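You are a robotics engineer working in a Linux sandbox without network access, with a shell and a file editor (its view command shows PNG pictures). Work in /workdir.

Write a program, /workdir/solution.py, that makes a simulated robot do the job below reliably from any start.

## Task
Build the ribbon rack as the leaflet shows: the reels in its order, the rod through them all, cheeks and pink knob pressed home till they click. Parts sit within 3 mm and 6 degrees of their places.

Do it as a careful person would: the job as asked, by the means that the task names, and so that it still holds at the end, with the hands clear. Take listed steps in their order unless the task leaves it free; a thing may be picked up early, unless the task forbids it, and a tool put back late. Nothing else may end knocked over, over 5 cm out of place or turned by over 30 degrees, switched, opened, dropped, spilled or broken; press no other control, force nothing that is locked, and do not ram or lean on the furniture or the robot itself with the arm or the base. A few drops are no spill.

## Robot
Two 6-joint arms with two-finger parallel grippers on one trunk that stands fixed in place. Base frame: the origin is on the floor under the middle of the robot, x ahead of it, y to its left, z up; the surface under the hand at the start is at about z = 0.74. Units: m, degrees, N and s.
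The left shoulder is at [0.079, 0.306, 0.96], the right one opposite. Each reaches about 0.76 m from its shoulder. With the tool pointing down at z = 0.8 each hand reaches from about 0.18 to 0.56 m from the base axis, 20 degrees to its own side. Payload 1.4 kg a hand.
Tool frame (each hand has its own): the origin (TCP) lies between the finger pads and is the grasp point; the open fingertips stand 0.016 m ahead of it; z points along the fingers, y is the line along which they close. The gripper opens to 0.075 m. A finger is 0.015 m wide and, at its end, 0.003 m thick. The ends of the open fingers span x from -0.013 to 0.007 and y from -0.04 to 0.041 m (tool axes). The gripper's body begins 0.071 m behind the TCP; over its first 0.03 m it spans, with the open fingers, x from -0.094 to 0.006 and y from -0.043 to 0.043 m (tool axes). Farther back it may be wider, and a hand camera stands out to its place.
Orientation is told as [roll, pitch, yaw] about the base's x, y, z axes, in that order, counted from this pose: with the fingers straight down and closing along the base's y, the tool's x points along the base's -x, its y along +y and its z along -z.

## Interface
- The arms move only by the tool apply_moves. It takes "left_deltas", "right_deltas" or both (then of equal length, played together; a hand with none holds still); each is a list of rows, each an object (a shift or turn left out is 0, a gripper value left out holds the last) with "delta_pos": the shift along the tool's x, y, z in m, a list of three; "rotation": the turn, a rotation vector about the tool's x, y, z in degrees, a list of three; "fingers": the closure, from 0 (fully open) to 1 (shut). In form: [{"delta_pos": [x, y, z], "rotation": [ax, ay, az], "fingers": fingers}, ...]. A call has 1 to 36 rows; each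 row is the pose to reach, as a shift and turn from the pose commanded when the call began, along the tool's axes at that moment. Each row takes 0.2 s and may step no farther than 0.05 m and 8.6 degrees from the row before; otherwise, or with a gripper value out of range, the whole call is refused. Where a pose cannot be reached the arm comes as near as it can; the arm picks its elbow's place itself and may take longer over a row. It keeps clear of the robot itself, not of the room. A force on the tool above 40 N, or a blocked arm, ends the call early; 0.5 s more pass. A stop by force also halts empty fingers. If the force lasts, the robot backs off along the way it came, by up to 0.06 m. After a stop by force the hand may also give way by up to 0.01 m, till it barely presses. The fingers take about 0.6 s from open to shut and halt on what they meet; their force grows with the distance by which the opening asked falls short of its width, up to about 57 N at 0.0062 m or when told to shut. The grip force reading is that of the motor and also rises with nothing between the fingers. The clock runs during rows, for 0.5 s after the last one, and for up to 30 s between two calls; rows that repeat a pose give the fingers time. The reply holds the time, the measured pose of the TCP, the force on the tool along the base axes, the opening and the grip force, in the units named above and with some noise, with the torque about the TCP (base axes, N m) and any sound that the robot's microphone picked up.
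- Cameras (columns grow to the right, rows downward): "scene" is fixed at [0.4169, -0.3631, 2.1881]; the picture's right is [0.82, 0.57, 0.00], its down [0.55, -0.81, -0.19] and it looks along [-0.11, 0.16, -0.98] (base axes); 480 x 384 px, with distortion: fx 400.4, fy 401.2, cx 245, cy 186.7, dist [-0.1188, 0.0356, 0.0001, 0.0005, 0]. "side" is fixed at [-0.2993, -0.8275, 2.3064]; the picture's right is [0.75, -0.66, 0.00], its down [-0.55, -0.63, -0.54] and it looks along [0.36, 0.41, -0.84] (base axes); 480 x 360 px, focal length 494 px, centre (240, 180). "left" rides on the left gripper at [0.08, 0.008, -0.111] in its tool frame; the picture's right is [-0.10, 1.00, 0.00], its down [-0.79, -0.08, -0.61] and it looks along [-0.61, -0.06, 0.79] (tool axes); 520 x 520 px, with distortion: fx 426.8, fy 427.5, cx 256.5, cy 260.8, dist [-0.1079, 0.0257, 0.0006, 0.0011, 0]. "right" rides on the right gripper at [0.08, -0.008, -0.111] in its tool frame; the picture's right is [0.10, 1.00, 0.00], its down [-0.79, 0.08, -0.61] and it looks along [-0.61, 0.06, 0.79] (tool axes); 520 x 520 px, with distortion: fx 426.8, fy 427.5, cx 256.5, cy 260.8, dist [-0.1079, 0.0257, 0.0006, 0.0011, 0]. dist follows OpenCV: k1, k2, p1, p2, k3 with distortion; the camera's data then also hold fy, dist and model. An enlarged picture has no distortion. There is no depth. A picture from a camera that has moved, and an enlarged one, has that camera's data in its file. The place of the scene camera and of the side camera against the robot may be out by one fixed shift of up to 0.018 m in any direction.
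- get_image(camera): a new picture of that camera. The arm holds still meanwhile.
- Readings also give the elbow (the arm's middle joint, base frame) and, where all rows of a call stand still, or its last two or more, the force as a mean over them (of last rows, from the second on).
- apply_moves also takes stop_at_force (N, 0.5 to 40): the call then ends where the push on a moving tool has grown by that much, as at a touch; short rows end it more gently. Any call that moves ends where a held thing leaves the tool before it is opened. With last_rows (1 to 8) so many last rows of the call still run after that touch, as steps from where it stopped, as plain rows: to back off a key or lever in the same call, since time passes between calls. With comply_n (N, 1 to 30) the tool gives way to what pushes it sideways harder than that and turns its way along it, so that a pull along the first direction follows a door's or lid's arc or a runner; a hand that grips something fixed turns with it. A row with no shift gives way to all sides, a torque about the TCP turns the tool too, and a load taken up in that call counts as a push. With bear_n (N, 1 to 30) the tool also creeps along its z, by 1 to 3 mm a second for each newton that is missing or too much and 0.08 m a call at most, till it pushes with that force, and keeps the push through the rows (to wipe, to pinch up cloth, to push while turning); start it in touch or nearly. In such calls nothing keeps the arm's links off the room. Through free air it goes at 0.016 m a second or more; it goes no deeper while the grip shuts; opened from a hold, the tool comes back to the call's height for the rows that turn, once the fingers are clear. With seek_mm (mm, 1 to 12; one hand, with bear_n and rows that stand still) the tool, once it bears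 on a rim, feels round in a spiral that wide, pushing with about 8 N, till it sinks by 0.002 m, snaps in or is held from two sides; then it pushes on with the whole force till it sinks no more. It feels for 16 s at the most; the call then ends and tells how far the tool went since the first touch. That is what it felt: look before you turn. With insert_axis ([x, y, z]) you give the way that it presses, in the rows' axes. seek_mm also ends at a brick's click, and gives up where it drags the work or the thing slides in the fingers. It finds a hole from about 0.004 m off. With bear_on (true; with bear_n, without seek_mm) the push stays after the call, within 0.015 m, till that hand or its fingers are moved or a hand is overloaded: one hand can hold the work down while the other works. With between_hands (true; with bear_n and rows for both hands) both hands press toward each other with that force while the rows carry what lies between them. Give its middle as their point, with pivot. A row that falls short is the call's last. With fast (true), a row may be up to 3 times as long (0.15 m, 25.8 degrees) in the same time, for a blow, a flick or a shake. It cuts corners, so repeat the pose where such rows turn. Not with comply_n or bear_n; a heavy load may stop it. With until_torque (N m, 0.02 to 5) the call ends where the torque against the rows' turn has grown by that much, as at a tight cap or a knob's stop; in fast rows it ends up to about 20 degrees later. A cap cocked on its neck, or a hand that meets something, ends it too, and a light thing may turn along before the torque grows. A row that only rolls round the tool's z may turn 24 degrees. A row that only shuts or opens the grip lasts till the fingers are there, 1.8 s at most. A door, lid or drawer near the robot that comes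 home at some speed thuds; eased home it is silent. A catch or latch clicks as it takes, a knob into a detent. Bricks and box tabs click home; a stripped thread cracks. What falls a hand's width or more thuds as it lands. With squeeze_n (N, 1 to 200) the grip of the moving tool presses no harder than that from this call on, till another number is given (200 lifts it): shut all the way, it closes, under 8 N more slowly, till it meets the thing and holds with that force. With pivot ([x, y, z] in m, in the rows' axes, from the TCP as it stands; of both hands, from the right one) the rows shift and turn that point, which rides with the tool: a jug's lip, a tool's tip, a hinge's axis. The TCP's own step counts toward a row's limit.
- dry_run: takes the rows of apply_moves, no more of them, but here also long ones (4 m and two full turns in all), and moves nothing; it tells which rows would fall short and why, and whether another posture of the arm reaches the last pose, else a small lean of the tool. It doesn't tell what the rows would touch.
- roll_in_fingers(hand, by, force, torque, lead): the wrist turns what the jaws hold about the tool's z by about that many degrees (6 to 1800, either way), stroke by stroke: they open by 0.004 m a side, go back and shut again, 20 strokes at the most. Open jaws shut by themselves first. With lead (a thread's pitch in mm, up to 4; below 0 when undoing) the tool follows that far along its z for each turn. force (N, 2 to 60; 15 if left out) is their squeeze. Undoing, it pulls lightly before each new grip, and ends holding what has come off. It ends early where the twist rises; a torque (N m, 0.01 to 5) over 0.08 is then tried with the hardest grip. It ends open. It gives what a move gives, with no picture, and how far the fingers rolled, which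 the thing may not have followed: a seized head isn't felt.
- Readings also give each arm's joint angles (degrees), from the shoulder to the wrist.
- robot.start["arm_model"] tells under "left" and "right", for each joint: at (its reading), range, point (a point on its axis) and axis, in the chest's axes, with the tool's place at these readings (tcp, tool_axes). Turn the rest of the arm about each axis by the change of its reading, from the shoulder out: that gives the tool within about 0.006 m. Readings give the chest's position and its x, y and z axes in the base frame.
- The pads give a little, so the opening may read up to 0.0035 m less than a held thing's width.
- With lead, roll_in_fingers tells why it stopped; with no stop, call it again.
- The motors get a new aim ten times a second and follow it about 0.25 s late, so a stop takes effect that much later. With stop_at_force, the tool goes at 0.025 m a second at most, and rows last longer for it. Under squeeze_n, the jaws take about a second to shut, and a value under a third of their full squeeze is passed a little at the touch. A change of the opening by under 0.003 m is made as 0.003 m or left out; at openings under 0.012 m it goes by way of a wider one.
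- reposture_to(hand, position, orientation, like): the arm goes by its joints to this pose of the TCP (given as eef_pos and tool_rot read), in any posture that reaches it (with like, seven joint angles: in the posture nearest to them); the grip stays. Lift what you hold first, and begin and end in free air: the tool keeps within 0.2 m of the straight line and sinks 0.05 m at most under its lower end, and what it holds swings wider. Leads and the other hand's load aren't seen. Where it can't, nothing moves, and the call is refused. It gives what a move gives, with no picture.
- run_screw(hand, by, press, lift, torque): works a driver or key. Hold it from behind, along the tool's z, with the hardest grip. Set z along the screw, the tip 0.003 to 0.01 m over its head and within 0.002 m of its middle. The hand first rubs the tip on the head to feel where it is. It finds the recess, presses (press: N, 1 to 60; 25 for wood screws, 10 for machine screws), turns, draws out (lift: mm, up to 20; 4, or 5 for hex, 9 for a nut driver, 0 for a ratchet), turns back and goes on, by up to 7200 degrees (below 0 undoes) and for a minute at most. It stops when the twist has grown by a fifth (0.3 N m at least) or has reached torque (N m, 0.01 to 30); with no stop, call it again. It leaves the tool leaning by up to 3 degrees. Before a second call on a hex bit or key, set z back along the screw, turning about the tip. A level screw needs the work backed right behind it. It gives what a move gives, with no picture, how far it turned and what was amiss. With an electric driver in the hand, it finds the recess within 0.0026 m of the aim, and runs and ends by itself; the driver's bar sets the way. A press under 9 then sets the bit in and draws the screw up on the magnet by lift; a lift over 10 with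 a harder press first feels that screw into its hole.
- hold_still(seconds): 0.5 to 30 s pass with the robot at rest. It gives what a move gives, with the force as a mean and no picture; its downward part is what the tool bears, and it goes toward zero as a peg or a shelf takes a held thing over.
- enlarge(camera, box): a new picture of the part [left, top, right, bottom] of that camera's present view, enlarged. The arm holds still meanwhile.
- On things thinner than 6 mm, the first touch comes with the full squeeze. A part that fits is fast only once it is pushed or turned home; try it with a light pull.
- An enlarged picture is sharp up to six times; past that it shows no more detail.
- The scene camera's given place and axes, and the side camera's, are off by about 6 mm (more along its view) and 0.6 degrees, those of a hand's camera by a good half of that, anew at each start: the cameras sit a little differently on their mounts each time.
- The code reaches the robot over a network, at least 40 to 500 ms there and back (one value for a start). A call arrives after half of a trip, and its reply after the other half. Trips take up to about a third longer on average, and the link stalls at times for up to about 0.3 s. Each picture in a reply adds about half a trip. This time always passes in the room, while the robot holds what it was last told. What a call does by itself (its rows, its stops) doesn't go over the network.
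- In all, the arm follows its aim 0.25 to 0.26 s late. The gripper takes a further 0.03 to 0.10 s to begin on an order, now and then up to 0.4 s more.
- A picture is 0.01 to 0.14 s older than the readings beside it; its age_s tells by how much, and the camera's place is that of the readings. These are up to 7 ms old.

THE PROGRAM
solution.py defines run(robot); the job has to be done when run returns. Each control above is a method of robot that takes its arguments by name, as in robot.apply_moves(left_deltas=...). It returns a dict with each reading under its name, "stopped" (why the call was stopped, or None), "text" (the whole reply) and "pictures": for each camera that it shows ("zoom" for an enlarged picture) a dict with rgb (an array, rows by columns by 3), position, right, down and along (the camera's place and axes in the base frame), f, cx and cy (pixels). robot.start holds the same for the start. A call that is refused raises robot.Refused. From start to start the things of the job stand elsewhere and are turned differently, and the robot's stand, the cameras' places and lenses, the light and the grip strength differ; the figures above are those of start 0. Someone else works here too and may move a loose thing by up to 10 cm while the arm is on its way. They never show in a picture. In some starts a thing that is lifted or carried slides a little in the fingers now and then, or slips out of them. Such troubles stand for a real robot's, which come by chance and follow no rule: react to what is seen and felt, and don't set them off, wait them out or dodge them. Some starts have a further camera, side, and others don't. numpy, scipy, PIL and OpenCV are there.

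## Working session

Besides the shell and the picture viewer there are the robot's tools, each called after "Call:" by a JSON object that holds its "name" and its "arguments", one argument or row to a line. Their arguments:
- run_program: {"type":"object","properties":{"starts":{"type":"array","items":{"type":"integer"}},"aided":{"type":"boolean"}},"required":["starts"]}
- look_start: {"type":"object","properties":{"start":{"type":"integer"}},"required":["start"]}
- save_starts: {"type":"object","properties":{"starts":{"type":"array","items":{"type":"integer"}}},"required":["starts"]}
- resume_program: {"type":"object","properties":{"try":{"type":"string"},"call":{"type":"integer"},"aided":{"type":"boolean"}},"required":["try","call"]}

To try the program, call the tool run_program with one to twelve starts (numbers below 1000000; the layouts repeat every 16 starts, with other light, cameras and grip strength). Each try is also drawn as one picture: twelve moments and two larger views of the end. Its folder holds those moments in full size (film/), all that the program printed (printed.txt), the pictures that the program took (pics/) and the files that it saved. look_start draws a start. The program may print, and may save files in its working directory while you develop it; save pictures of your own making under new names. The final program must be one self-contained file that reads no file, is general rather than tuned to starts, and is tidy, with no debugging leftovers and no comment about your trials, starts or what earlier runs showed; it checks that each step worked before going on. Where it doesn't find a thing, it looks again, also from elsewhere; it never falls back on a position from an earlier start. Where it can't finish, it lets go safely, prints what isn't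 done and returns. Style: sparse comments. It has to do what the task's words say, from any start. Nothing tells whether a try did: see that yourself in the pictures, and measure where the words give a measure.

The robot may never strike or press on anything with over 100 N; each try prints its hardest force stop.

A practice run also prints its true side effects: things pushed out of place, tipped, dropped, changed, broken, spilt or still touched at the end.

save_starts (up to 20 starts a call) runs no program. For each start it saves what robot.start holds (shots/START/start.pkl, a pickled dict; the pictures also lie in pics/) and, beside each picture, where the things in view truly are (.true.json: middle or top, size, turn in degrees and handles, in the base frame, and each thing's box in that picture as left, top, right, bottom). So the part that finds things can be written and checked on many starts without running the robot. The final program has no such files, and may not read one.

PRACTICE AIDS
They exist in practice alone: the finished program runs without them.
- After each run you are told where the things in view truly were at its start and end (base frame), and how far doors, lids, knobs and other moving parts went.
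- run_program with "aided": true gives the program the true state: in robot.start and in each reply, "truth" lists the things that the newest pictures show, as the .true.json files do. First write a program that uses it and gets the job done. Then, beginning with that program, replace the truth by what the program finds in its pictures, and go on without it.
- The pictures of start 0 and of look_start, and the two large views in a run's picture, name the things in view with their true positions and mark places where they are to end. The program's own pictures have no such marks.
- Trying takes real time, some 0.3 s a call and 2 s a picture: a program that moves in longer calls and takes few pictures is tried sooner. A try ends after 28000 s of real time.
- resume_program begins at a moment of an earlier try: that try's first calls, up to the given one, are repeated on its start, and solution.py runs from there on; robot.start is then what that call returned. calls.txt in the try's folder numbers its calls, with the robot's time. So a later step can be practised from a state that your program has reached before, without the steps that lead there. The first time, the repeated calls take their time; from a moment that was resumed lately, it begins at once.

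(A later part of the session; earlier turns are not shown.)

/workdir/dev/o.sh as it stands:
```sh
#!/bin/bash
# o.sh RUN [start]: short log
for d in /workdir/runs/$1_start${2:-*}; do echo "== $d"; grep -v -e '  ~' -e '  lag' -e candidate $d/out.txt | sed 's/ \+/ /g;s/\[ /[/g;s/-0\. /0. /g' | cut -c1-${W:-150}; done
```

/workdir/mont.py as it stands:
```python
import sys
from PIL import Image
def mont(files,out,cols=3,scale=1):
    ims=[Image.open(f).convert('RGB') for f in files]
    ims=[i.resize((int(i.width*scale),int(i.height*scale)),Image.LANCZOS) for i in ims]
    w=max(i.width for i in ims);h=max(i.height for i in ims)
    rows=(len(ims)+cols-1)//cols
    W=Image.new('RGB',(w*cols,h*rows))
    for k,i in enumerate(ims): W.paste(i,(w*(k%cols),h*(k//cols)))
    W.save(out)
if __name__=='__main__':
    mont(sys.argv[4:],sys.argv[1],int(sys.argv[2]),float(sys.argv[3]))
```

Call:
{"name": "run_program", "arguments": {
  "starts": [18,19,21,22,24,25,26,27,28,29]
}}

```text
start 18: the program ran to its end; ended at 970 s after 414 calls; force stops 0; side effects: none; picture: runs/029_start18/film.png
truly, at the start (base frame, m): ribbon rack base middle [0.564, 0.04, 0.759], turned -94.0 degrees; red ribbon reel middle [0.569, -0.336, 0.775], turned 1.0 degrees; yellow ribbon reel middle [0.449, -0.303, 0.775], turned 1.0 degrees; green ribbon reel middle [0.568, -0.186, 0.775], turned 1.0 degrees; blue ribbon reel middle [0.448, -0.223, 0.775], turned 1.0 degrees; purple ribbon reel middle [0.568, -0.261, 0.775], turned 1.0 degrees; rack rod middle [0.422, 0.354, 0.774], turned 6.0 degrees; rack cheek middle [0.568, 0.416, 0.782], turned -84.0 degrees; rack cheek middle [0.578, 0.317, 0.782], turned -84.0 degrees; end knob middle [0.508, 0.299, 0.764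], turned 6.0 degrees; ribbon rack reel parts board middle [0.508, -0.262, 0.754], turned -89.0 degrees; ribbon rack frame parts board middle [0.513, 0.36, 0.756], turned -84.0 degrees
truly, at the end (base frame, m): ribbon rack base middle [0.419, 0.012, 0.759], turned -89.0 degrees; red ribbon reel middle [0.419, 0.08, 0.787], turned 0.0 degrees; yellow ribbon reel middle [0.419, 0.046, 0.787], turned 1.0 degrees; green ribbon reel middle [0.419, 0.012, 0.787], turned 1.0 degrees; blue ribbon reel middle [0.42, -0.022, 0.787], turned 1.0 degrees; purple ribbon reel middle [0.42, -0.056, 0.787], turned 1.0 degrees; rack rod middle [0.419, 0.015, 0.79], turned 1.0 degrees; rack cheek middle [0.418, 0.101, 0.78], turned -90.0 degrees; rack cheek middle [0.42, -0.077, 0.78], turned -89.0 degrees; end knob middle [0.421, -0.094, 0.79], turned -179.0 degrees; ribbon rack frame parts board middle [0.513, 0.36, 0.756], turned -84.0 degrees; ribbon rack reel parts board middle [0.51, -0.262, 0.754], turned -89.0 degrees
Setback: the rod is not where it was
Setback: the rod is not where it was
Setback: the rod is not where it was
Setback: the rod is not where it was
The rack is built.

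start 19: the program ran to its end; ended at 671 s after 303 calls; force stops 0; side effects: none; picture: runs/029_start19/film.png
truly, at the start (base frame, m): ribbon rack base middle [0.509, 0.02, 0.759], turned -112.0 degrees; red ribbon reel middle [0.533, -0.371, 0.775], turned -3.0 degrees; yellow ribbon reel middle [0.415, -0.328, 0.775], turned -3.0 degrees; green ribbon reel middle [0.542, -0.221, 0.775], turned -3.0 degrees; blue ribbon reel middle [0.42, -0.248, 0.775], turned -3.0 degrees; purple ribbon reel middle [0.537, -0.296, 0.775], turned -3.0 degrees; rack rod middle [0.388, 0.337, 0.774], turned 7.0 degrees; rack cheek middle [0.532, 0.402, 0.782], turned -83.0 degrees; rack cheek middle [0.544, 0.302, 0.782], turned -83.0 degrees; end knob middle [0.474, 0.284, 0.764], turned 7.0 degrees; ribbon rack reel parts board middle [0.477, -0.292, 0.754], turned -93.0 degrees; ribbon rack frame parts board middle [0.479, 0.345, 0.756], turned -83.0 degrees
truly, at the end (base frame, m): ribbon rack base middle [0.338, -0.019, 0.759], turned -88.0 degrees; red ribbon reel middle [0.336, 0.049, 0.787], turned -178.0 degrees; yellow ribbon reel middle [0.337, 0.015, 0.787], turned -178.0 degrees; green ribbon reel middle [0.337, -0.019, 0.787], turned -178.0 degrees; blue ribbon reel middle [0.338, -0.053, 0.787], turned -179.0 degrees; purple ribbon reel middle [0.339, -0.087, 0.787], turned -178.0 degrees; rack rod middle [0.337, -0.016, 0.79], turned 2.0 degrees; rack cheek middle [0.335, 0.07, 0.78], turned -89.0 degrees; rack cheek middle [0.34, -0.107, 0.78], turned -88.0 degrees; end knob middle [0.341, -0.125, 0.79], turned -178.0 degrees; ribbon rack reel parts board middle [0.479, -0.292, 0.754], turned -94.0 degrees; ribbon rack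 frame parts board middle [0.479, 0.345, 0.756], turned -83.0 degrees
The rack is built.

start 21: the program ran to its end; ended at 844 s after 331 calls; force stops 0; side effects: none; picture: runs/029_start21/film.png
truly, at the start (base frame, m): ribbon rack base middle [0.47, -0.057, 0.759], turned -91.0 degrees; red ribbon reel middle [0.451, -0.435, 0.775], turned -8.0 degrees; yellow ribbon reel middle [0.337, -0.383, 0.775], turned -8.0 degrees; green ribbon reel middle [0.472, -0.286, 0.775], turned -7.0 degrees; blue ribbon reel middle [0.348, -0.304, 0.775], turned -8.0 degrees; purple ribbon reel middle [0.462, -0.36, 0.775], turned -8.0 degrees; rack rod middle [0.342, 0.27, 0.774], turned 11.0 degrees; rack cheek middle [0.482, 0.344, 0.782], turned -79.0 degrees; rack cheek middle [0.501, 0.246, 0.782], turned -79.0 degrees; end knob middle [0.432, 0.223, 0.764], turned 11.0 degrees; ribbon rack reel parts board middle [0.402, -0.352, 0.754], turned -98.0 degrees; ribbon rack frame parts board middle [0.432, 0.284, 0.756], turned -79.0 degrees; leaflet middle [0.748, -0.047, 0.873], turned -85.0 degrees
truly, at the end (base frame, m): ribbon rack base middle [0.39, -0.082, 0.759], turned -86.0 degrees; red ribbon reel middle [0.386, -0.013, 0.787], turned 4.0 degrees; yellow ribbon reel middle [0.388, -0.047, 0.787], turned 4.0 degrees; green ribbon reel middle [0.39, -0.081, 0.787], turned 4.0 degrees; blue ribbon reel middle [0.392, -0.115, 0.787], turned 4.0 degrees; purple ribbon reel middle [0.395, -0.149, 0.787], turned 4.0 degrees; rack rod middle [0.474, 0.13, 0.749], turned -102.0 degrees; rack cheek middle [0.385, 0.007, 0.78], turned -87.0 degrees; rack cheek middle [0.396, -0.17, 0.78], turned -86.0 degrees; end knob middle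 [0.432, 0.223, 0.764], turned 11.0 degrees; ribbon rack reel parts board middle [0.404, -0.352, 0.754], turned -98.0 degrees; ribbon rack frame parts board middle [0.432, 0.284, 0.756], turned -79.0 degrees; doll quilt middle [0.641, -0.582, 0.759], its own corners [[0.617, -0.625, 0.741], [0.552, -0.571, 0.741], [0.772, -0.583, 0.741], [0.724, -0.697, 0.741]], 26% lying open
Setback: the base is not where it was
Setback: the rod cannot be set in its place in this grip
Setback: the rod is not where it was
Setback: the rod is not where it was
Setback: the rod is not where it was
Not fitted: rod, knob

start 22: the program ran to its end; ended at 1430 s after 500 calls; force stops 0; side effects: none; picture: runs/029_start22/film.png
truly, at the start (base frame, m): ribbon rack base middle [0.473, 0.003, 0.759], turned -79.0 degrees; red ribbon reel middle [0.468, -0.371, 0.775], turned -4.0 degrees; yellow ribbon reel middle [0.351, -0.328, 0.775], turned -4.0 degrees; green ribbon reel middle [0.479, -0.222, 0.775], turned -3.0 degrees; blue ribbon reel middle [0.357, -0.248, 0.775], turned -4.0 degrees; purple ribbon reel middle [0.473, -0.296, 0.775], turned -4.0 degrees; rack rod middle [0.317, 0.354, 0.774], turned -4.0 degrees; rack cheek middle [0.47, 0.391, 0.782], turned -94.0 degrees; rack cheek middle [0.464, 0.291, 0.782], turned -94.0 degrees; end knob middle [0.391, 0.286, 0.764], turned -4.0 degrees; ribbon rack reel parts board middle [0.414, -0.292, 0.754], turned -94.0 degrees; ribbon rack frame parts board middle [0.407, 0.345, 0.756], turned -94.0 degrees
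truly, at the end (base frame, m): ribbon rack base middle [0.356, 0.019, 0.759], turned -78.0 degrees; red ribbon reel middle [0.342, 0.086, 0.787], turned 11.0 degrees; yellow ribbon reel middle [0.349, 0.053, 0.787], turned 12.0 degrees; green ribbon reel middle [0.356, 0.02, 0.787], turned 11.0 degrees; blue ribbon reel middle [0.363, -0.014, 0.787], turned 11.0 degrees; purple ribbon reel middle [0.37, -0.048, 0.787], turned 12.0 degrees; rack rod middle [0.355, 0.022, 0.79], turned -168.0 degrees; rack cheek middle [0.338, 0.106, 0.78], turned -79.0 degrees; rack cheek middle [0.374, -0.068, 0.78], turned -78.0 degrees; end knob middle [0.377, -0.085, 0.79], turned 12.0 degrees; ribbon rack frame parts board middle [0.407, 0.345, 0.756], turned -94.0 degrees; ribbon rack reel parts board middle [0.414, -0.292, 0.754], turned -94.0 degrees; doll quilt middle [0.641, -0.532, 0.759], its own corners [[0.617, -0.575, 0.741], [0.552, -0.521, 0.741], [0.772, -0.533, 0.741], [0.724, -0.647, 0.741]], 26% lying open
Setback: the rod is not where it was
Setback: the base is not where it was
Setback: the knob is not where it was
Setback: the knob is not where it was
Setback: the knob is not where it was
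Not fitted: knob

start 24: the program ran to its end; ended at 791 s after 297 calls; force stops 0; side effects: none; picture: runs/029_start24/film.png
truly, at the start (base frame, m): ribbon rack base middle [0.484, -0.051, 0.759], turned -92.0 degrees; red ribbon reel middle [0.517, -0.417, 0.775], turned -7.0 degrees; yellow ribbon reel middle [0.403, -0.367, 0.775], turned -7.0 degrees; green ribbon reel middle [0.536, -0.269, 0.775], turned -6.0 degrees; blue ribbon reel middle [0.413, -0.288, 0.775], turned -7.0 degrees; purple ribbon reel middle [0.527, -0.343, 0.775], turned -7.0 degrees; rack rod middle [0.401, 0.249, 0.774], turned 6.0 degrees; rack cheek middle [0.546, 0.31, 0.782], turned -84.0 degrees; rack cheek middle [0.556, 0.211, 0.782], turned -84.0 degrees; end knob middle [0.486, 0.194, 0.764], turned 6.0 degrees; ribbon rack reel parts board middle [0.467, -0.335, 0.754], turned -97.0 degrees; ribbon rack frame parts board middle [0.491, 0.254, 0.756], turned -84.0 degrees
truly, at the end (base frame, m): ribbon rack base middle [0.404, -0.051, 0.759], turned -97.0 degrees; red ribbon reel middle [0.413, 0.017, 0.787], turned -8.0 degrees; yellow ribbon reel middle [0.409, -0.017, 0.787], turned -8.0 degrees; green ribbon reel middle [0.405, -0.051, 0.787], turned -6.0 degrees; blue ribbon reel middle [0.4, -0.084, 0.787], turned -7.0 degrees; purple ribbon reel middle [0.396, -0.118, 0.787], turned -7.0 degrees; rack rod middle [0.405, -0.048, 0.79], turned -7.0 degrees; rack cheek middle [0.416, 0.037, 0.78], turned -98.0 degrees; rack cheek middle [0.393, -0.139, 0.78], turned -97.0 degrees; end knob middle [0.391, -0.157, 0.79], turned 173.0 degrees; ribbon rack reel parts board middle [0.469, -0.336, 0.754], turned -97.0 degrees; ribbon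 rack frame parts board middle [0.492, 0.255, 0.756], turned -84.0 degrees
The rack is built.

start 25: the program ran to its end; ended at 762 s after 292 calls; force stops 0; side effects: none; picture: runs/029_start25/film.png
truly, at the start (base frame, m): ribbon rack base middle [0.421, -0.127, 0.759], turned -102.0 degrees; red ribbon reel middle [0.477, -0.507, 0.775], turned 5.0 degrees; yellow ribbon reel middle [0.355, -0.481, 0.775], turned 5.0 degrees; green ribbon reel middle [0.466, -0.357, 0.775], turned 5.0 degrees; blue ribbon reel middle [0.349, -0.402, 0.775], turned 5.0 degrees; purple ribbon reel middle [0.471, -0.432, 0.775], turned 5.0 degrees; rack rod middle [0.35, 0.182, 0.774], turned -2.0 degrees; rack cheek middle [0.502, 0.222, 0.782], turned -92.0 degrees; rack cheek middle [0.499, 0.123, 0.782], turned -92.0 degrees; end knob middle [0.426, 0.115, 0.764], turned -2.0 degrees; ribbon rack reel parts board middle [0.412, -0.437, 0.754], turned -86.0 degrees; ribbon rack frame parts board middle [0.441, 0.175, 0.756], turned -92.0 degrees
truly, at the end (base frame, m): ribbon rack base middle [0.419, -0.128, 0.759], turned -79.0 degrees; red ribbon reel middle [0.407, -0.061, 0.787], turned 10.0 degrees; yellow ribbon reel middle [0.413, -0.094, 0.787], turned 11.0 degrees; green ribbon reel middle [0.419, -0.128, 0.787], turned 9.0 degrees; blue ribbon reel middle [0.426, -0.161, 0.787], turned 10.0 degrees; purple ribbon reel middle [0.432, -0.195, 0.787], turned 11.0 degrees; rack rod middle [0.419, -0.126, 0.79], turned 11.0 degrees; rack cheek middle [0.403, -0.041, 0.78], turned -79.0 degrees; rack cheek middle [0.436, -0.216, 0.78], turned -79.0 degrees; end knob middle [0.439, -0.233, 0.79], turned -169.0 degrees; ribbon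 rack reel parts board middle [0.413, -0.437, 0.754], turned -85.0 degrees
The rack is built.

start 26: the program ran to its end; ended at 1364 s after 457 calls; force stops 0; side effects: none; picture: runs/029_start26/film.png
truly, at the start (base frame, m): ribbon rack base middle [0.514, -0.039, 0.759], turned -104.0 degrees; red ribbon reel middle [0.528, -0.416, 0.775], turned 1.0 degrees; yellow ribbon reel middle [0.408, -0.383, 0.775], turned 1.0 degrees; green ribbon reel middle [0.525, -0.266, 0.775], turned 2.0 degrees; blue ribbon reel middle [0.406, -0.303, 0.775], turned 2.0 degrees; purple ribbon reel middle [0.527, -0.341, 0.775], turned 1.0 degrees; rack rod middle [0.394, 0.301, 0.774], turned -4.0 degrees; rack cheek middle [0.547, 0.338, 0.782], turned -94.0 degrees; rack cheek middle [0.541, 0.238, 0.782], turned -94.0 degrees; end knob middle [0.469, 0.232, 0.764], turned -4.0 degrees; ribbon rack reel parts board middle [0.467, -0.342, 0.754], turned -89.0 degrees; ribbon rack frame parts board middle [0.484, 0.291, 0.756], turned -94.0 degrees
truly, at the end (base frame, m): ribbon rack base middle [0.392, -0.045, 0.759], turned -94.0 degrees; red ribbon reel middle [0.397, 0.024, 0.787], turned -4.0 degrees; yellow ribbon reel middle [0.394, -0.01, 0.787], turned 176.0 degrees; green ribbon reel middle [0.392, -0.044, 0.787], turned -4.0 degrees; blue ribbon reel middle [0.39, -0.078, 0.787], turned -4.0 degrees; purple ribbon reel middle [0.387, -0.113, 0.787], turned -7.0 degrees; rack rod middle [0.477, 0.011, 0.749], turned 157.0 degrees; rack cheek middle [0.398, 0.044, 0.78], turned -94.0 degrees; rack cheek middle [0.385, -0.133, 0.78], turned -94.0 degrees; end knob middle [0.468, 0.233, 0.764], turned -4.0 degrees; ribbon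 rack reel parts board middle [0.468, -0.342, 0.754], turned -89.0 degrees; ribbon rack frame parts board middle [0.484, 0.292, 0.756], turned -94.0 degrees
Setback: the rod is not where it was
Setback: the rod is not where it was
Setback: the rod is not where it was
Setback: the rod is nowhere to be seen
Setback: the rod is not where it was
Not fitted: rod, knob

start 27: the program ran to its end; ended at 602 s after 264 calls; force stops 0; side effects: none; picture: runs/029_start27/film.png
truly, at the start (base frame, m): ribbon rack base middle [0.514, 0.024, 0.759], turned -88.0 degrees; red ribbon reel middle [0.515, -0.368, 0.775], turned -6.0 degrees; yellow ribbon reel middle [0.399, -0.321, 0.775], turned -6.0 degrees; green ribbon reel middle [0.53, -0.218, 0.775], turned -5.0 degrees; blue ribbon reel middle [0.407, -0.241, 0.775], turned -5.0 degrees; purple ribbon reel middle [0.523, -0.293, 0.775], turned -6.0 degrees; rack rod middle [0.392, 0.306, 0.774], turned 18.0 degrees; rack cheek middle [0.522, 0.396, 0.782], turned -72.0 degrees; rack cheek middle [0.552, 0.301, 0.782], turned -72.0 degrees; end knob middle [0.487, 0.269, 0.764], turned 18.0 degrees; ribbon rack reel parts board middle [0.463, -0.287, 0.754], turned -96.0 degrees; ribbon rack frame parts board middle [0.48, 0.33, 0.756], turned -72.0 degrees
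truly, at the end (base frame, m): ribbon rack base middle [0.395, 0.027, 0.759], turned -84.0 degrees; red ribbon reel middle [0.388, 0.094, 0.787], turned 6.0 degrees; yellow ribbon reel middle [0.392, 0.061, 0.787], turned 6.0 degrees; green ribbon reel middle [0.396, 0.027, 0.787], turned 6.0 degrees; blue ribbon reel middle [0.399, -0.007, 0.787], turned 6.0 degrees; purple ribbon reel middle [0.403, -0.041, 0.787], turned 6.0 degrees; rack rod middle [0.395, 0.03, 0.79], turned 6.0 degrees; rack cheek middle [0.386, 0.116, 0.78], turned -84.0 degrees; rack cheek middle [0.405, -0.061, 0.78], turned -83.0 degrees; end knob middle [0.407, -0.078, 0.79], turned 6.0 degrees; ribbon rack frame parts board middle [0.48, 0.33, 0.756], turned -72.0 degrees; ribbon rack reel parts board middle [0.464, -0.287, 0.754], turned -96.0 degrees
The rack is built.

start 28: the program ran to its end; ended at 2622 s after 743 calls; force stops 0; side effects: none; picture: runs/029_start28/film.png
truly, at the start (base frame, m): ribbon rack base middle [0.42, 0.016, 0.759], turned -96.0 degrees; red ribbon reel middle [0.444, -0.368, 0.775], turned 3.0 degrees; yellow ribbon reel middle [0.322, -0.339, 0.775], turned 3.0 degrees; green ribbon reel middle [0.436, -0.218, 0.775], turned 4.0 degrees; blue ribbon reel middle [0.318, -0.259, 0.775], turned 3.0 degrees; purple ribbon reel middle [0.44, -0.293, 0.775], turned 3.0 degrees; rack rod middle [0.263, 0.322, 0.774], turned -5.0 degrees; rack cheek middle [0.417, 0.357, 0.782], turned -95.0 degrees; rack cheek middle [0.409, 0.257, 0.782], turned -95.0 degrees; end knob middle [0.337, 0.253, 0.764], turned -4.0 degrees; ribbon rack frame parts board middle [0.353, 0.312, 0.756], turned -95.0 degrees; ribbon rack reel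 parts board middle [0.38, -0.296, 0.754], turned -87.0 degrees; leaflet middle [0.703, -0.017, 0.873], turned -79.0 degrees
truly, at the end (base frame, m): ribbon rack base middle [0.37, -0.025, 0.759], turned -91.0 degrees; red ribbon reel middle [0.372, 0.043, 0.787], turned 179.0 degrees; yellow ribbon reel middle [0.371, 0.009, 0.787], turned -1.0 degrees; green ribbon reel middle [0.37, -0.025, 0.787], turned -1.0 degrees; blue ribbon reel middle [0.37, -0.058, 0.787], turned -1.0 degrees; purple ribbon reel middle [0.369, -0.093, 0.787], turned -1.0 degrees; rack rod middle [0.288, 0.041, 0.749], turned -6.0 degrees; rack cheek middle [0.372, 0.064, 0.78], turned -92.0 degrees; rack cheek middle [0.369, -0.114, 0.78], turned -90.0 degrees; end knob middle [0.47, -0.033, 0.752], turned -176.0 degrees; ribbon rack frame parts board middle [0.353, 0.312, 0.756], turned -95.0 degrees; ribbon rack reel parts board middle [0.382, -0.296, 0.754], turned -87.0 degrees; doll quilt middle [0.591, -0.532, 0.759], its own corners [[0.567, -0.575, 0.741], [0.502, -0.521, 0.741], [0.722, -0.533, 0.741], [0.674, -0.647, 0.741]], 26% lying open
Setback: the rod is not where it was
Setback: the rod is nowhere to be seen
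Setback: the rod is nowhere to be seen
Setback: the rod is nowhere to be seen
Setback: the rod is nowhere to be seen
Not fitted: rod, knob

start 29: the program ran to its end; ended at 841 s after 347 calls; force stops 0; side effects: none; picture: runs/029_start29/film.png
truly, at the start (base frame, m): ribbon rack base middle [0.418, 0.056, 0.759], turned -87.0 degrees; red ribbon reel middle [0.429, -0.339, 0.775], turned -2.0 degrees; yellow ribbon reel middle [0.31, -0.3, 0.775], turned -2.0 degrees; green ribbon reel middle [0.435, -0.189, 0.775], turned -1.0 degrees; blue ribbon reel middle [0.313, -0.22, 0.775], turned -2.0 degrees; purple ribbon reel middle [0.432, -0.264, 0.775], turned -2.0 degrees; rack rod middle [0.283, 0.368, 0.774], turned 13.0 degrees; rack cheek middle [0.42, 0.447, 0.782], turned -77.0 degrees; rack cheek middle [0.442, 0.349, 0.782], turned -77.0 degrees; end knob middle [0.374, 0.323, 0.764], turned 13.0 degrees; ribbon rack reel parts board middle [0.372, -0.262, 0.754], turned -92.0 degrees; ribbon rack frame parts board middle [0.373, 0.385, 0.756], turned -77.0 degrees; leaflet middle [0.714, 0.03, 0.873], turned -106.0 degrees
truly, at the end (base frame, m): ribbon rack base middle [0.371, 0.006, 0.759], turned -88.0 degrees; red ribbon reel middle [0.369, 0.073, 0.787], turned 2.0 degrees; yellow ribbon reel middle [0.37, 0.039, 0.787], turned -178.0 degrees; green ribbon reel middle [0.371, 0.005, 0.787], turned 0.0 degrees; blue ribbon reel middle [0.372, -0.029, 0.787], turned 2.0 degrees; purple ribbon reel middle [0.373, -0.063, 0.787], turned 1.0 degrees; rack rod middle [0.37, 0.009, 0.79], turned 2.0 degrees; rack cheek middle [0.368, 0.095, 0.78], turned -89.0 degrees; rack cheek middle [0.373, -0.083, 0.78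], turned -88.0 degrees; end knob middle [0.373, -0.101, 0.79], turned 2.0 degrees; ribbon rack frame parts board middle [0.373, 0.385, 0.756], turned -77.0 degrees; ribbon rack reel parts board middle [0.373, -0.262, 0.754], turned -92.0 degrees; doll quilt middle [0.591, -0.482, 0.759], its own corners [[0.567, -0.525, 0.741], [0.502, -0.471, 0.741], [0.722, -0.483, 0.741], [0.674, -0.597, 0.741]], 26% lying open
Setback: a pose was out of reach
Setback: the base is not where it was
Setback: the knob is not where it was
Setback: the knob is not where it was
Setback: the knob is not where it was
Not fitted: knob
```

```bash
cd /workdir/dev; for s in 18 21; do W=140 ./o.sh 029 $s | grep -v -e '  corner' -e ' corner' -e ' led' -e ' hover' -e ' reach' -e ' press' | awk '/route rod|route knob/{f=1} f||/SETBACK|station|heard/' ; done
```

```text
[9] station 163 30.7 72.8 -> 0.5 50.3 41.4 [556.3 53.3] -4 [431.3 103.3] 6
[49] ! ['heard: snap']
[84] ! ['heard: snap']
[89] station 102 57.5 0.0 -> 43.6 0.0 0.0 [444.4 87.3] 5 [419.4 12.3] 0
[209] route rod inf 15.5 left yaw 95 lean 0 slope -0 24 False
[215] grasped rod 22.6 [-0.2 0.1 -2.2 0.4 -0.1 0.3]
[216] lay rod 11.2 [497.9 192.8 748.3] [-0.9 9.9 0.3] yaw 95 lean 2 slope -0
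[224] laid rod [0.8 -1.6 0.1 0.1 0. -0.5]
[224] route rod 6.1 6.1 left yaw -85 lean 23 slope -0 24 True
[227] SETBACK the rod is not where it was
[238] close 85 [510.4 -3.5 749.2] [1. -9.9 0.4]
[240] seek rod [600. 120.] 85 [517.2 -4.1 756. ] [0.6 -10. 0.7]
[242] close 67 [518. -6.3 749. ] [0.6 -10. 0.3]
[242] found table [501.4 191.5 748.7] [-1. 9.9 0.3]
[242] station 8 19.0 0.0 -> 19.0 0.0 0.0 [418.7 17.6] 0 [418.7 17.6] 0
[244] inspect 7.1 5.9 9.9 9.7 9.2 9.8 9.4
[244] route rod 6.1 6.1 left yaw -85 lean 23 slope -0 24 True
[246] SETBACK the rod is not where it was
[257] close 90 [507.6 3.5 749.6] [1.2 -9.9 0.1]
[259] seek rod [600. 120.] 86 [501. 201.5 749.3] [-0.8 10. -0.4]
[261] close 69 [508.3 -1.2 749.1] [1.3 -9.9 0.1]
[261] found table [501.1 191.5 749.1] [-0.9 10. 0.3]
[261] station 7 19.0 0.0 -> 19.0 0.0 0.0 [418.5 17.7] 0 [418.5 17.7] 0
[263] inspect 7.7 6.8 9.8 9.8 8.7 9.7 9.4
[263] route rod 6.1 6.1 left yaw -85 lean 23 slope -0 24 True
[265] SETBACK the rod is not where it was
[276] close 86 [510.4 -1.9 749.3] [1.1 -9.9 0.2]
[278] seek rod [600. 120.] 87 [500.8 202.2 749.2] [-0.9 10. 0. ]
[280] close 82 [516.5 -4.2 749.4] [0.7 -10. 0.3]
[282] seek rod [360. 120.] 79 [520.1 -7.6 749.4] [0.9 -10. 0.3]
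[284] close 89 [518.4 -8.2 749.4] [0.8 -10. 0.3]
[286] seek rod [600. -120.] 47 [517.5 -8.2 749.4] [0.4 -10. 0.3]
[288] close 63 [517.3 -7.5 749.4] [0.8 -10. 0.3]
[288] found table [501.3 191.5 749.2] [-0.9 10. 0.3]
[288] station 7 19.0 0.0 -> 19.0 0.0 0.0 [418.5 17.6] 0 [418.5 17.6] 0
[290] inspect 7.7 6.6 10.0 9.6 9.0 10.0 8.7
[290] route rod 6.1 6.1 left yaw -85 lean 23 slope -0 24 True
[292] SETBACK the rod is not where it was
[303] close 95 [491.4 202.8 749.6] [-1.4 9.9 0.3]
[305] seek rod [600. 120.] 80 [519.3 -6.9 749.6] [0.8 -10. 0.4]
[307] close 65 [517.2 -6.1 749.5] [0.6 -10. 0.3]
[309] seek rod [360. 120.] 98 [515.6 -4.2 760.5] [0.7 -9.9 0.9]
[311] close 89 [518.5 -10. 750. ] [0.8 -10. 0.4]
[313] seek rod [600. -120.] 38 [515.8 -8.8 749.6] [-0.2 -10. 0.4]
[315] close 52 [519.5 -6.7 750.3] [0.9 -10. 0.4]
[315] found table [501. 191.8 749.4] [-1. 9.9 0.3]
[315] station 8 19.0 0.0 -> 19.0 0.0 0.0 [418.4 17.9] 0 [418.4 17.9] 0
[317] inspect 7.5 6.7 9.9 9.6 8.7 9.7 8.7
[317] route rod 6.1 6.1 left yaw -85 lean 23 slope -0 24 True
[323] grasped rod 22.6 [0.6 1. -2. -0.4 0. 0. ]
[329] aim [2. -2.1 2.6] [-0.7 -2.1 3.1 0.1 -0.1 0.7]
[332] aim [0.7 1.8 1.1] [1.1 1.8 1.4 0.1 -0.6 -0.1]
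[334] fed 180 [-3.5 199.4 -4.2 0.5 1.4 0.1] base [-0.2 -7. 0.2]
[339] aim [-2. 0. -0.9] [-2.6 0. -0.9 0. 0.4 0.2]
[341] fed 180 [-3.5 170.9 -5.9 -0.8 0.5 0.5] base [-0.6 8.3 -0.2]
[343] fed 145 [-0.9 151.1 3.2 1.6 0. -0.1] base [1.6 -5.2 0.2]
[345] fed 110 [-3.1 122.3 5.3 1.1 0.2 1.2] base [0.3 -10.2 -0.7]
[347] fed 75 [0.2 76.9 1.8 0.4 0. -0.2] base [0.3 -1.8 0.5]
[349] fed 42 [-0.2 43.9 1.2 0.3 -0.1 0. ] base [0.1 -0.4 0.2]
[351] fed 0 [-0.3 10. 0.7 0.3 -0.1 0.4] base [0.2 0.4 -0.1]
[353] fed 0 [-0.2 2.6 0.9 0. 0. 0.3] base [0.1 0. 0. ]
[356] route knob inf 14.7 left yaw 5 lean 15 slope 0 24 False
[362] grasped knob 23.3 [-0.2 -3.3 -0.7 0.3 0. 0.4]
[363] lay knob 9.9 [509.7 5.3 749.9] [1.4 9.9 0. ] yaw -8 lean 25 slope -0
[371] laid knob [8.4 -3.9 -1.6 0. 0. 0. ]
[371] route knob 5.2 5.2 right yaw 82 lean 40 slope 0 24 True
[374] ends -8.0 10.077357
[378] grasped knob 22.2 [-1.8 -0.6 -0.8 -0.1 -0.1 0. ]
[381] regrip rod 0.9 yaw -90 lean 40 slope 0
[387] grasped rod 22.6 [-0.8 0.8 -1.7 -0.1 0. 0.3]
[389] rod [-0.2 1.5 0.7 0.1 -0.3 0. ]
[392] aim [3.9 1.3 0.4] [3.9 1.3 0.4 0.2 -0.2 0.1]
[395] aim [1.1 -3.2 -0.8] [1. -3.2 -0.9 0.4 0.4 -0.6]
[397] fed [0.5 -1.3 0.5 0.4 -0.1 -0.2] [1.5 2.9 -0.1 0.2 0. 0.1]
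[402] ! ['heard: snap']
[410] left [0.2 0.3 -0.1 0.5 0. -0.2]
[413] inspect 10.0 6.7 8.9 7.3 8.5 10.0 8.7 5.7 10.0
[9] station 202 12.0 18.5 -> 1.3 15.2 15.0 [457.5 -48.2] -2 [357.5 1.8] 6
[46] ! ['heard: snap']
[78] ! ['heard: snap']
[83] station 151 14.7 0.0 -> 14.7 0.0 0.0 [370.7 -4.2] 6 [370.7 -4.2] 6
[177] route rod 1.5 1.5 left yaw -78 lean 25 slope -0 24 True
[184] grasped rod 22.6 [0.5 1. -0.3 -0.4 0. 0.5]
[190] aim [-2.1 -1.5 -1.4] [-2.2 -1.5 -0.5 0.2 0.3 0. ]
[193] aim [0.5 -1.3 -0.5] [-0.2 -1.3 0.4 0.2 0. 0.2]
[195] fed 180 [-4.9 198.4 -2.6 0.8 0.9 0.5] base [0.3 -5.1 0.1]
[200] aim [0.1 -0.9 -1.1] [-0.3 -0.9 -0.3 0.2 0. 0.1]
[202] fed 180 [-4.8 188.1 -5.6 -0.7 1.4 0.1] base [-0.2 -1.7 0.4]
[204] fed 145 [-4.8 172.3 -3.6 1.9 1.6 -0.2] base [-0.8 -10.7 0.8]
[208] fed 145 [-3.1 163.7 -3.5 0.5 0.7 0.3] base [0.4 -4.8 0.2]
[212] fed 145 [-3.5 161.1 0.8 2.1 -0.1 0.8] base [1. -4.8 0.4]
[216] fed 145 [-0.2 145. 3.1 0.4 -0.3 0. ] base [0.4 -2.5 -0.9]
[218] fed 110 [-0.2 113.3 2.7 0.6 -0.5 0.1] base [1.3 -7.6 -0.1]
[220] SETBACK the base is not where it was
[231] SETBACK the rod cannot be set in its place in this grip
[240] lay rod 11.6 [362.9 111. 750.1] [-9.6 -2.6 0.3] yaw 15 lean 10 slope 1
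[248] SETBACK the rod is not where it was
[259] close 83 [354.1 118.6 750.9] [-9.7 -2.3 0.2]
[261] seek rod [360. 120.] 96 [543.7 161.3 751.2] [9.7 2.5 0.4]
[263] close 96 [363. 120.3 751.1] [-9.7 -2.3 0.3]
[265] seek rod [600. 120.] 92 [566.4 169.5 751.1] [9.6 2.9 -0.5]
[267] close 76 [345.1 116.4 751.7] [-9.7 -2.2 0.4]
[269] seek rod [360. 360.] 61 [565.6 165.6 750.9] [9.7 2.5 0.1]
[271] close 52 [354.9 117.4 751.1] [-9.7 -2.2 0.3]
[273] seek rod [360. -120.] 69 [440.6 30.5 765.6] [-0.8 9.9 1.1]
[275] close 31 [554.3 162.3 751.1] [9.8 2.1 0.4]
[277] seek rod [600. 360.] 37 [361.6 115. 751.4] [-9.7 -2.3 0.4]
[279] close 60 [549.6 162.2 751.1] [9.7 2.3 0.3]
[281] seek rod [600. -120.] 104 [442.5 26.7 751.2] [-0.6 10. 0.4]
[283] close 30 [555.1 162. 751.9] [9.8 2.1 0.4]
[285] seek rod [360. 600.] 14 [598.6 170.7 751. ] [9.8 2.2 0.3]
[286] seek rod [600. 600.] 17 [347.4 110. 751.1] [-9.7 -2.4 0.4]
[288] close 51 [365.3 112.4 751.2] [-9.7 -2.6 0.4]
[290] seek rod [360. -360.] 7 [453. -201.3 751.1] [-0.1 -10. 0.4]
[291] seek rod [600. -360.] 26 [348.5 -187.9 771.6] [-9.8 1.8 0.9]
[293] close 15 [325.1 -181.3 750.8] [0.5 -10. 0. ]
[293] found table [360.7 106.9 750.5] [-9.6 -2.6 0.3]
[293] station 89 18.5 0.0 -> 18.5 0.0 0.0 [383.1 -74.8] 5 [383.1 -74.8] 5
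[295] inspect 5.3 9.2 9.6 7.2 9.6 9.0 10.0
[295] route rod 4.4 4.4 left yaw 15 lean 28 slope 0 24 True
[298] SETBACK the rod is not where it was
[309] close 84 [360.8 120.3 751.6] [-9.8 -2.2 0.4]
[311] seek rod [360. 120.] 96 [548.4 159.9 751.5] [9.7 2.3 0.4]
[313] close 79 [363.8 114.7 752.7] [-9.7 -2.5 0.4]
[315] seek rod [600. 120.] 100 [565.1 166.6 751.3] [9.6 2.7 0.3]
[317] close 83 [550. 162. 752.3] [9.7 2.3 0.4]
[319] seek rod [360. 360.] 58 [551.3 159.5 751.3] [9.7 2.4 0.2]
[321] close 54 [365.1 116.9 751.4] [-9.7 -2.3 0.4]
[323] seek rod [360. -120.] 83 [460.4 -169.7 758.3] [1.1 -9.9 0.7]
[325] close 32 [552.6 161.4 751.3] [9.8 2.2 0.3]
[325] found table [362.5 108.1 750.5] [-9.7 -2.4 0.3]
[325] station 93 18.5 0.0 -> 18.5 0.0 0.0 [383.1 -75.4] 5 [383.1 -75.4] 5
[327] inspect 4.2 9.6 10.0 7.3 9.4 9.3 10.0
[327] route rod 4.4 4.4 left yaw 14 lean 28 slope -0 24 True
[330] SETBACK the rod is not where it was
```

```bash
cd /workdir && grep -h -e '^\[22[4-7]\]' runs/029_start18/out.txt | grep '~' | cut -c1-120; grep -h -e '^\[248\]' -e '^\[298\]' runs/029_start21/out.txt | grep '~' | cut -c1-120; python3 mont.py /tmp/m.png 3 0.62 runs/029_start18/ov_224.jpg runs/029_start18/ov_227.jpg runs/029_start18/ov_238.jpg runs/029_start21/ov_248.jpg runs/029_start21/ov_298.jpg runs/029_start21/ov_220.jpg
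```

```text
[224]       ~left: rod=0.47 moved [-0.5  3.1 -0.8  0.3  0.1 -0.4] 0.1s
[224]       ~left: rod=0.46 moved [-0.5  3.1 -0.9  0.8  0.1 -0.4] 0.1s
[227]       ~left: rod=0.37 moved [-0.  0.  0.  0. -0.  0.] 0.1s
[227]       ~left: rod=0.35 moved [-0. -0.  0.  0. -0. -0.] 0.1s
[248]       ~left: rod=0.43 moved [ 0.  0. -0. -0. -0.  0.] 0.1s
[248]       ~left: rod=0.49 moved [ 3.8 -0.7  2.2  0.2  0.1 -0.7] 0.1s
[298]       ~left: rod=0.44 moved [ 0.  0. -0. -0. -0.  0.] 0.1s
[298]       ~left: rod=0.41 moved [ 0.   0.1 -0.   0.  -0.   0. ] 0.1s
```

View /tmp/m.png

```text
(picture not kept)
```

```bash
cd /workdir/dev && for s in 22 29; do echo == $s; W=130 ./o.sh 029 $s | grep -v -e ' corner' -e ' led' -e ' hover' -e ' reach' -e ' press' -e ' seek' -e ' close' | awk '/route rod|route knob/{f=1} f||/SETBACK|station|heard|!/' ; done
```

```text
== 22
[9] station 189 12.3 35.8 -> 0.2 26.9 26.0 [483. 7.8] 11 [358. 32.8] 12
[46] ! ['heard: snap']
[78] ! ['heard: snap']
[83] station 124 26.7 0.0 -> 26.7 0.0 0.0 [354.3 31.3] 11 [354.3 31.3] 11
[199] route rod inf 14.6 left yaw 86 lean 0 slope -0 24 False
[205] grasped rod 22.3 [-0.3 0.2 -1.2 0.2 0.1 0. ]
[206] lay rod 10.4 [475.3 181. 751.2] [0.4 10. 0.3] yaw 88 lean 2 slope -0
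[214] laid rod [3.8 -1.4 0. 0.1 0. -0.6]
[214] route rod 5.2 5.2 left yaw -93 lean 28 slope -0 24 True
[219] SETBACK the rod is not where it was
[291] found table [480.9 178.1 751. ] [0.2 10. 0.3]
[291] station 83 17.9 0.0 -> 17.9 0.0 0.0 [349.5 29.4] 11 [349.5 29.4] 11
[294] inspect 6.9 4.6 10.0 7.3 9.3 9.6 9.4
[294] route rod 5.2 5.2 left yaw -91 lean 28 slope -0 24 True
[303] grasped rod 22.3 [-0.3 2.2 -2.2 0. 0.1 0. ]
[309] aim [-2. 1. 1.3] [-3. 1. 1.6 0.1 -0.1 0.2]
[312] aim [0.8 1.8 -0.9] [-0.5 1.8 -0.1 0.2 -0.2 0.4]
[314] fed 180 [-3.3 185.4 1.5 0.1 -0.2 0.9] base [0. -5.1 -0.5]
[316] fed 145 [0.3 142.5 1.8 0.7 0.3 -0.1] base [-0.7 4. 0.2]
[318] fed 110 [-0.4 112.3 2.4 0.8 0. 0.1] base [0.9 0.2 0.1]
[320] fed 75 [-1. 78.2 2.3 1. -0.3 0.3] base [0.4 0.1 0. ]
[322] fed 42 [-0.6 44.5 0.9 0.6 -0.1 0.4] base [0.2 0.9 0. ]
[324] fed 0 [-0.9 28.1 -3.6 4.4 -0.2 2.3] base [-0.2 -3.3 -0.1]
[328] SETBACK the base is not where it was
[345] aim [0.5 1.4 -2.3] [0.1 1.4 -0.5 0.5 -0.1 0.1]
[348] aim [-0.3 0.3 -1.9] [-1.5 0.3 -1.4 0.1 0. 0.3]
[350] fed 180 [-1.8 181.4 2. 0.1 -0.3 0.3] base [0.4 -1.4 -0.3]
[352] fed 145 [-0.9 144.8 1.2 0.5 0.4 0.2] base [-1.2 3.2 0.1]
[354] fed 110 [-0.5 114. 1.8 0.6 -0.2 0.1] base [1. 0.7 0.1]
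[356] fed 75 [-1.6 80.6 0.9 0.6 -0.1 0.9] base [0.4 0.3 -0.4]
[358] fed 42 [-1.2 66. -2.2 4.3 0. 1.1] base [0.2 -1.2 0.1]
[362] fed 42 [-0.5 58.6 -2.8 2.2 0.2 0.3] base [-0.3 2.2 0.5]
[366] fed 42 [-2.4 62.8 -1.9 3.7 -0.3 2.1] base [-0.1 -0.2 -0.1]
[370] fed 42 [0.2 65.5 -2.1 4.3 0.3 -0.1] base [-0.2 0.6 0.2]
[374] fed 42 [-0.4 46.9 1.2 0.9 -0.1 0.4] base [1. -1.5 -0.4]
[376] fed 0 [-1.2 31.6 -1.7 5.8 0.1 1.8] base [0.1 1. 0.1]
[380] fed 0 [-1.5 31.2 -1.7 4.9 0. 2.1] base [-0.6 1.6 0. ]
[384] fed 0 [-2.3 33. -2.2 6.1 -0.1 3. ] base [-0.1 -1.1 0. ]
[388] fed 0 [-0.2 34.4 -0.7 6.1 0.2 0.8] base [-0.7 -0.6 0.2]
[392] fed 0 [-1.3 29.6 0.9 5.2 -0.1 1.5] base [0.9 -2.3 0. ]
[396] fed 0 [-0.4 22.8 0.6 1.4 0.1 0.7] base [0.2 -0.4 0.1]
[398] fed 0 [-0.4 14.7 0.6 0.7 0.2 0.6] base [0.2 -0.3 0. ]
[400] fed 0 [-0.3 5.6 0.6 0.2 0.2 0.2] base [0.4 0.3 0. ]
[403] route knob inf 13.3 left yaw -4 lean 15 slope 1 24 False
[409] grasped knob 23.4 [1.6 0. -2. 0.3 0.6 0.1]
[410] lay knob 8.7 [432.4 95.6 750.7] [-1.4 9.9 0. ] yaw 8 lean 14 slope -0
[418] laid knob [-2. 0.8 -0.1 0. 0. -0.8]
[418] route knob 4.5 4.5 right yaw 97 lean 35 slope 0 24 True
[421] ends -7.7 10.069867
[425] grasped knob 22.0 [-2.1 -0.6 -3. 0.3 0.1 -0.2]
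[428] regrip rod 1.1 yaw -79 lean 45 slope -0
[437] grasped rod 22.7 [1.4 -0.6 -1. 0. 0.5 -0.2]
[439] rod [0. 3.1 -0.1 -0.3 0.1 0.2]
[442] aim [0.3 -4.8 1.3] [0.1 -4.8 1.3 -0.2 -0.3 -0.8]
[444] fed [-0.2 -0.7 0.3 -0.2 -0.3 -0.4] [0.7 2.5 -0.2 -0.2 0.1 0.2]
[448] left [0.2 -0.7 -0.7 0.5 0. -0.1]
[448] regrip knob 1.1 yaw 101 lean 36 slope 0
[450] ends -7.7 10.046645
[454] grasped knob 22.3 [0.3 -0.5 0.1 -0.1 0. 0.2]
[459] ! ['heard: snap']
[467] left [0.1 0.4 -0.3 0.3 0. -0.3]
[471] inspect 7.1 6.8 9.9 7.3 7.8 8.7 9.3 0 0
[471] SETBACK the knob is not where it was
[482] found base [373.3 -85.3 789.2] [-1.9 9.8 0. ]
[485] inspect 6.2 6.8 10.0 7.4 9.8 9.0 9.6 7.7 0
[485] SETBACK the knob is not where it was
[496] found base [373.3 -85.4 789.4] [-2. 9.8 0. ]
[499] inspect 7.8 6.5 10.0 7.5 9.2 9.1 10.0 6.1 0
[499] SETBACK the knob is not where it was
== 29
[9] station 212 0.8 30.3 -> 0.8 30.3 26.0 [408. 38.6] 3 [408. 38.6] 3
[35] ! ['heard: snap']
[67] ! ['heard: snap']
[72] station 203 32.3 0.0 -> 26.7 0.0 0.0 [421.3 51.7] 2 [371.3 1.7] 0
[179] route knob 13.8 13.8 left yaw 12 lean 15 slope 0 24 False
[185] grasped knob 23.4 [-0.3 -0.4 -1. 0. -0.3 0.1]
[186] lay knob 9.3 [469.3 90.6 750.6] [0.9 10. 0. ] yaw -5 lean 15 slope 0
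[194] laid knob [3. -1.4 -0.1 0. 0. 0. ]
[194] route rod inf 13.9 left yaw 102 lean -0 slope 0 24 False
[200] grasped rod 22.4 [-1.5 -0.5 -0.7 0.3 0.1 -0.2]
[201] lay rod 9.4 [231.1 308.7 750.2] [-2.1 9.8 0.3] yaw 102 lean 2 slope -0
[213] lay rod 13.4 [306.5 162.1 750.2] [4. 9.2 0.3] yaw 67 lean 2 slope -0
[221] laid rod [0. -1.8 0.1 0. 0. -0.5]
[221] route rod 4.5 4.5 left yaw -114 lean 23 slope -0 24 True
[228] grasped rod 22.4 [-1.2 1.1 -0.4 -0.3 -0.1 0.2]
[234] aim [0.3 0.6 -0.2] [0.8 0.6 0.5 0.2 0. -0.1]
[236] fed 180 [-0.3 170.9 1.4 0. 0. 0.1] base [-0.1 6.4 -0.2]
[238] SETBACK the base is not where it was
[254] aim [0.8 2.3 1.6] [0.3 2.3 2.1 0.1 -0.1 0.1]
[256] fed 180 [-1.2 170.7 0.3 -0.5 0.5 0.3] base [0.1 7. -0.2]
[258] fed 145 [0.5 155.8 2.6 -0.2 0.1 0. ] base [0.7 -10.7 0. ]
[260] fed 110 [-1.2 109. 0.9 0.1 0.1 0.5] base [0.1 7.2 -0.2]
[262] fed 75 [0. 90.2 -0.8 1.1 0. 0.1] base [0.4 -1. 0.3]
[266] fed 75 [0.8 87.5 -1. -0.1 0.2 -0.3] base [0.2 -0.4 0.5]
[268] fed 42 [-0.3 50.6 0.4 0.6 -0.1 0.5] base [1.1 -0.3 -0.4]
[270] fed 0 [-0.5 15.7 0.6 1.3 0. 0.3] base [0.4 0.7 -0.2]
[272] fed 0 [-0.6 5.1 0.8 0.7 0.1 0.2] base [0.3 0.3 -0.1]
[275] route knob 5.0 5.0 right yaw 85 lean 40 slope 0 24 True
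[278] ends -7.8 10.027185
[282] grasped knob 22.1 [-3.4 0.1 -0.5 0. -0.2 -0.1]
[285] regrip rod 0.7 yaw -89 lean 40 slope -0
[291] grasped rod 22.4 [-1.5 -0.2 0. 0.2 -0.3 0.1]
[293] rod [0.2 2.5 0.5 0.2 0. 0.1]
[296] aim [2. -2.4 1.4] [2. -2.4 1.3 0.3 -0.4 -0.1]
[299] aim [4.5 0.2 4.5] [4.4 0.2 4.3 0.6 -0.7 -0.6]
[302] aim [1. -0.8 1.8] [0.9 -0.8 1.8 -0.1 0.1 -0.4]
[304] fed [0.2 -1.4 0.8 -0.3 0.8 -0.9] [0.6 2.8 0.5 0.7 0.4 0.4]
[307] ! ['heard: snap']
[315] left [-0.1 0.2 0. 0.9 0. -0.2]
[318] inspect 9.7 6.1 10.0 7.4 6.8 10.0 9.7 7.7 0
[318] SETBACK the knob is not where it was
[329] found base [375.8 -105.4 789.8] [-0.1 10. 0.1]
[332] inspect 9.7 7.6 9.9 7.1 6.7 9.3 9.7 6.6 0
[332] SETBACK the knob is not where it was
[343] found base [375.9 -105.5 789.8] [-0.1 10. 0. ]
[346] inspect 9.6 7.8 9.9 7.3 6.4 10.0 10.0 7.2 0
[346] SETBACK the knob is not where it was
```

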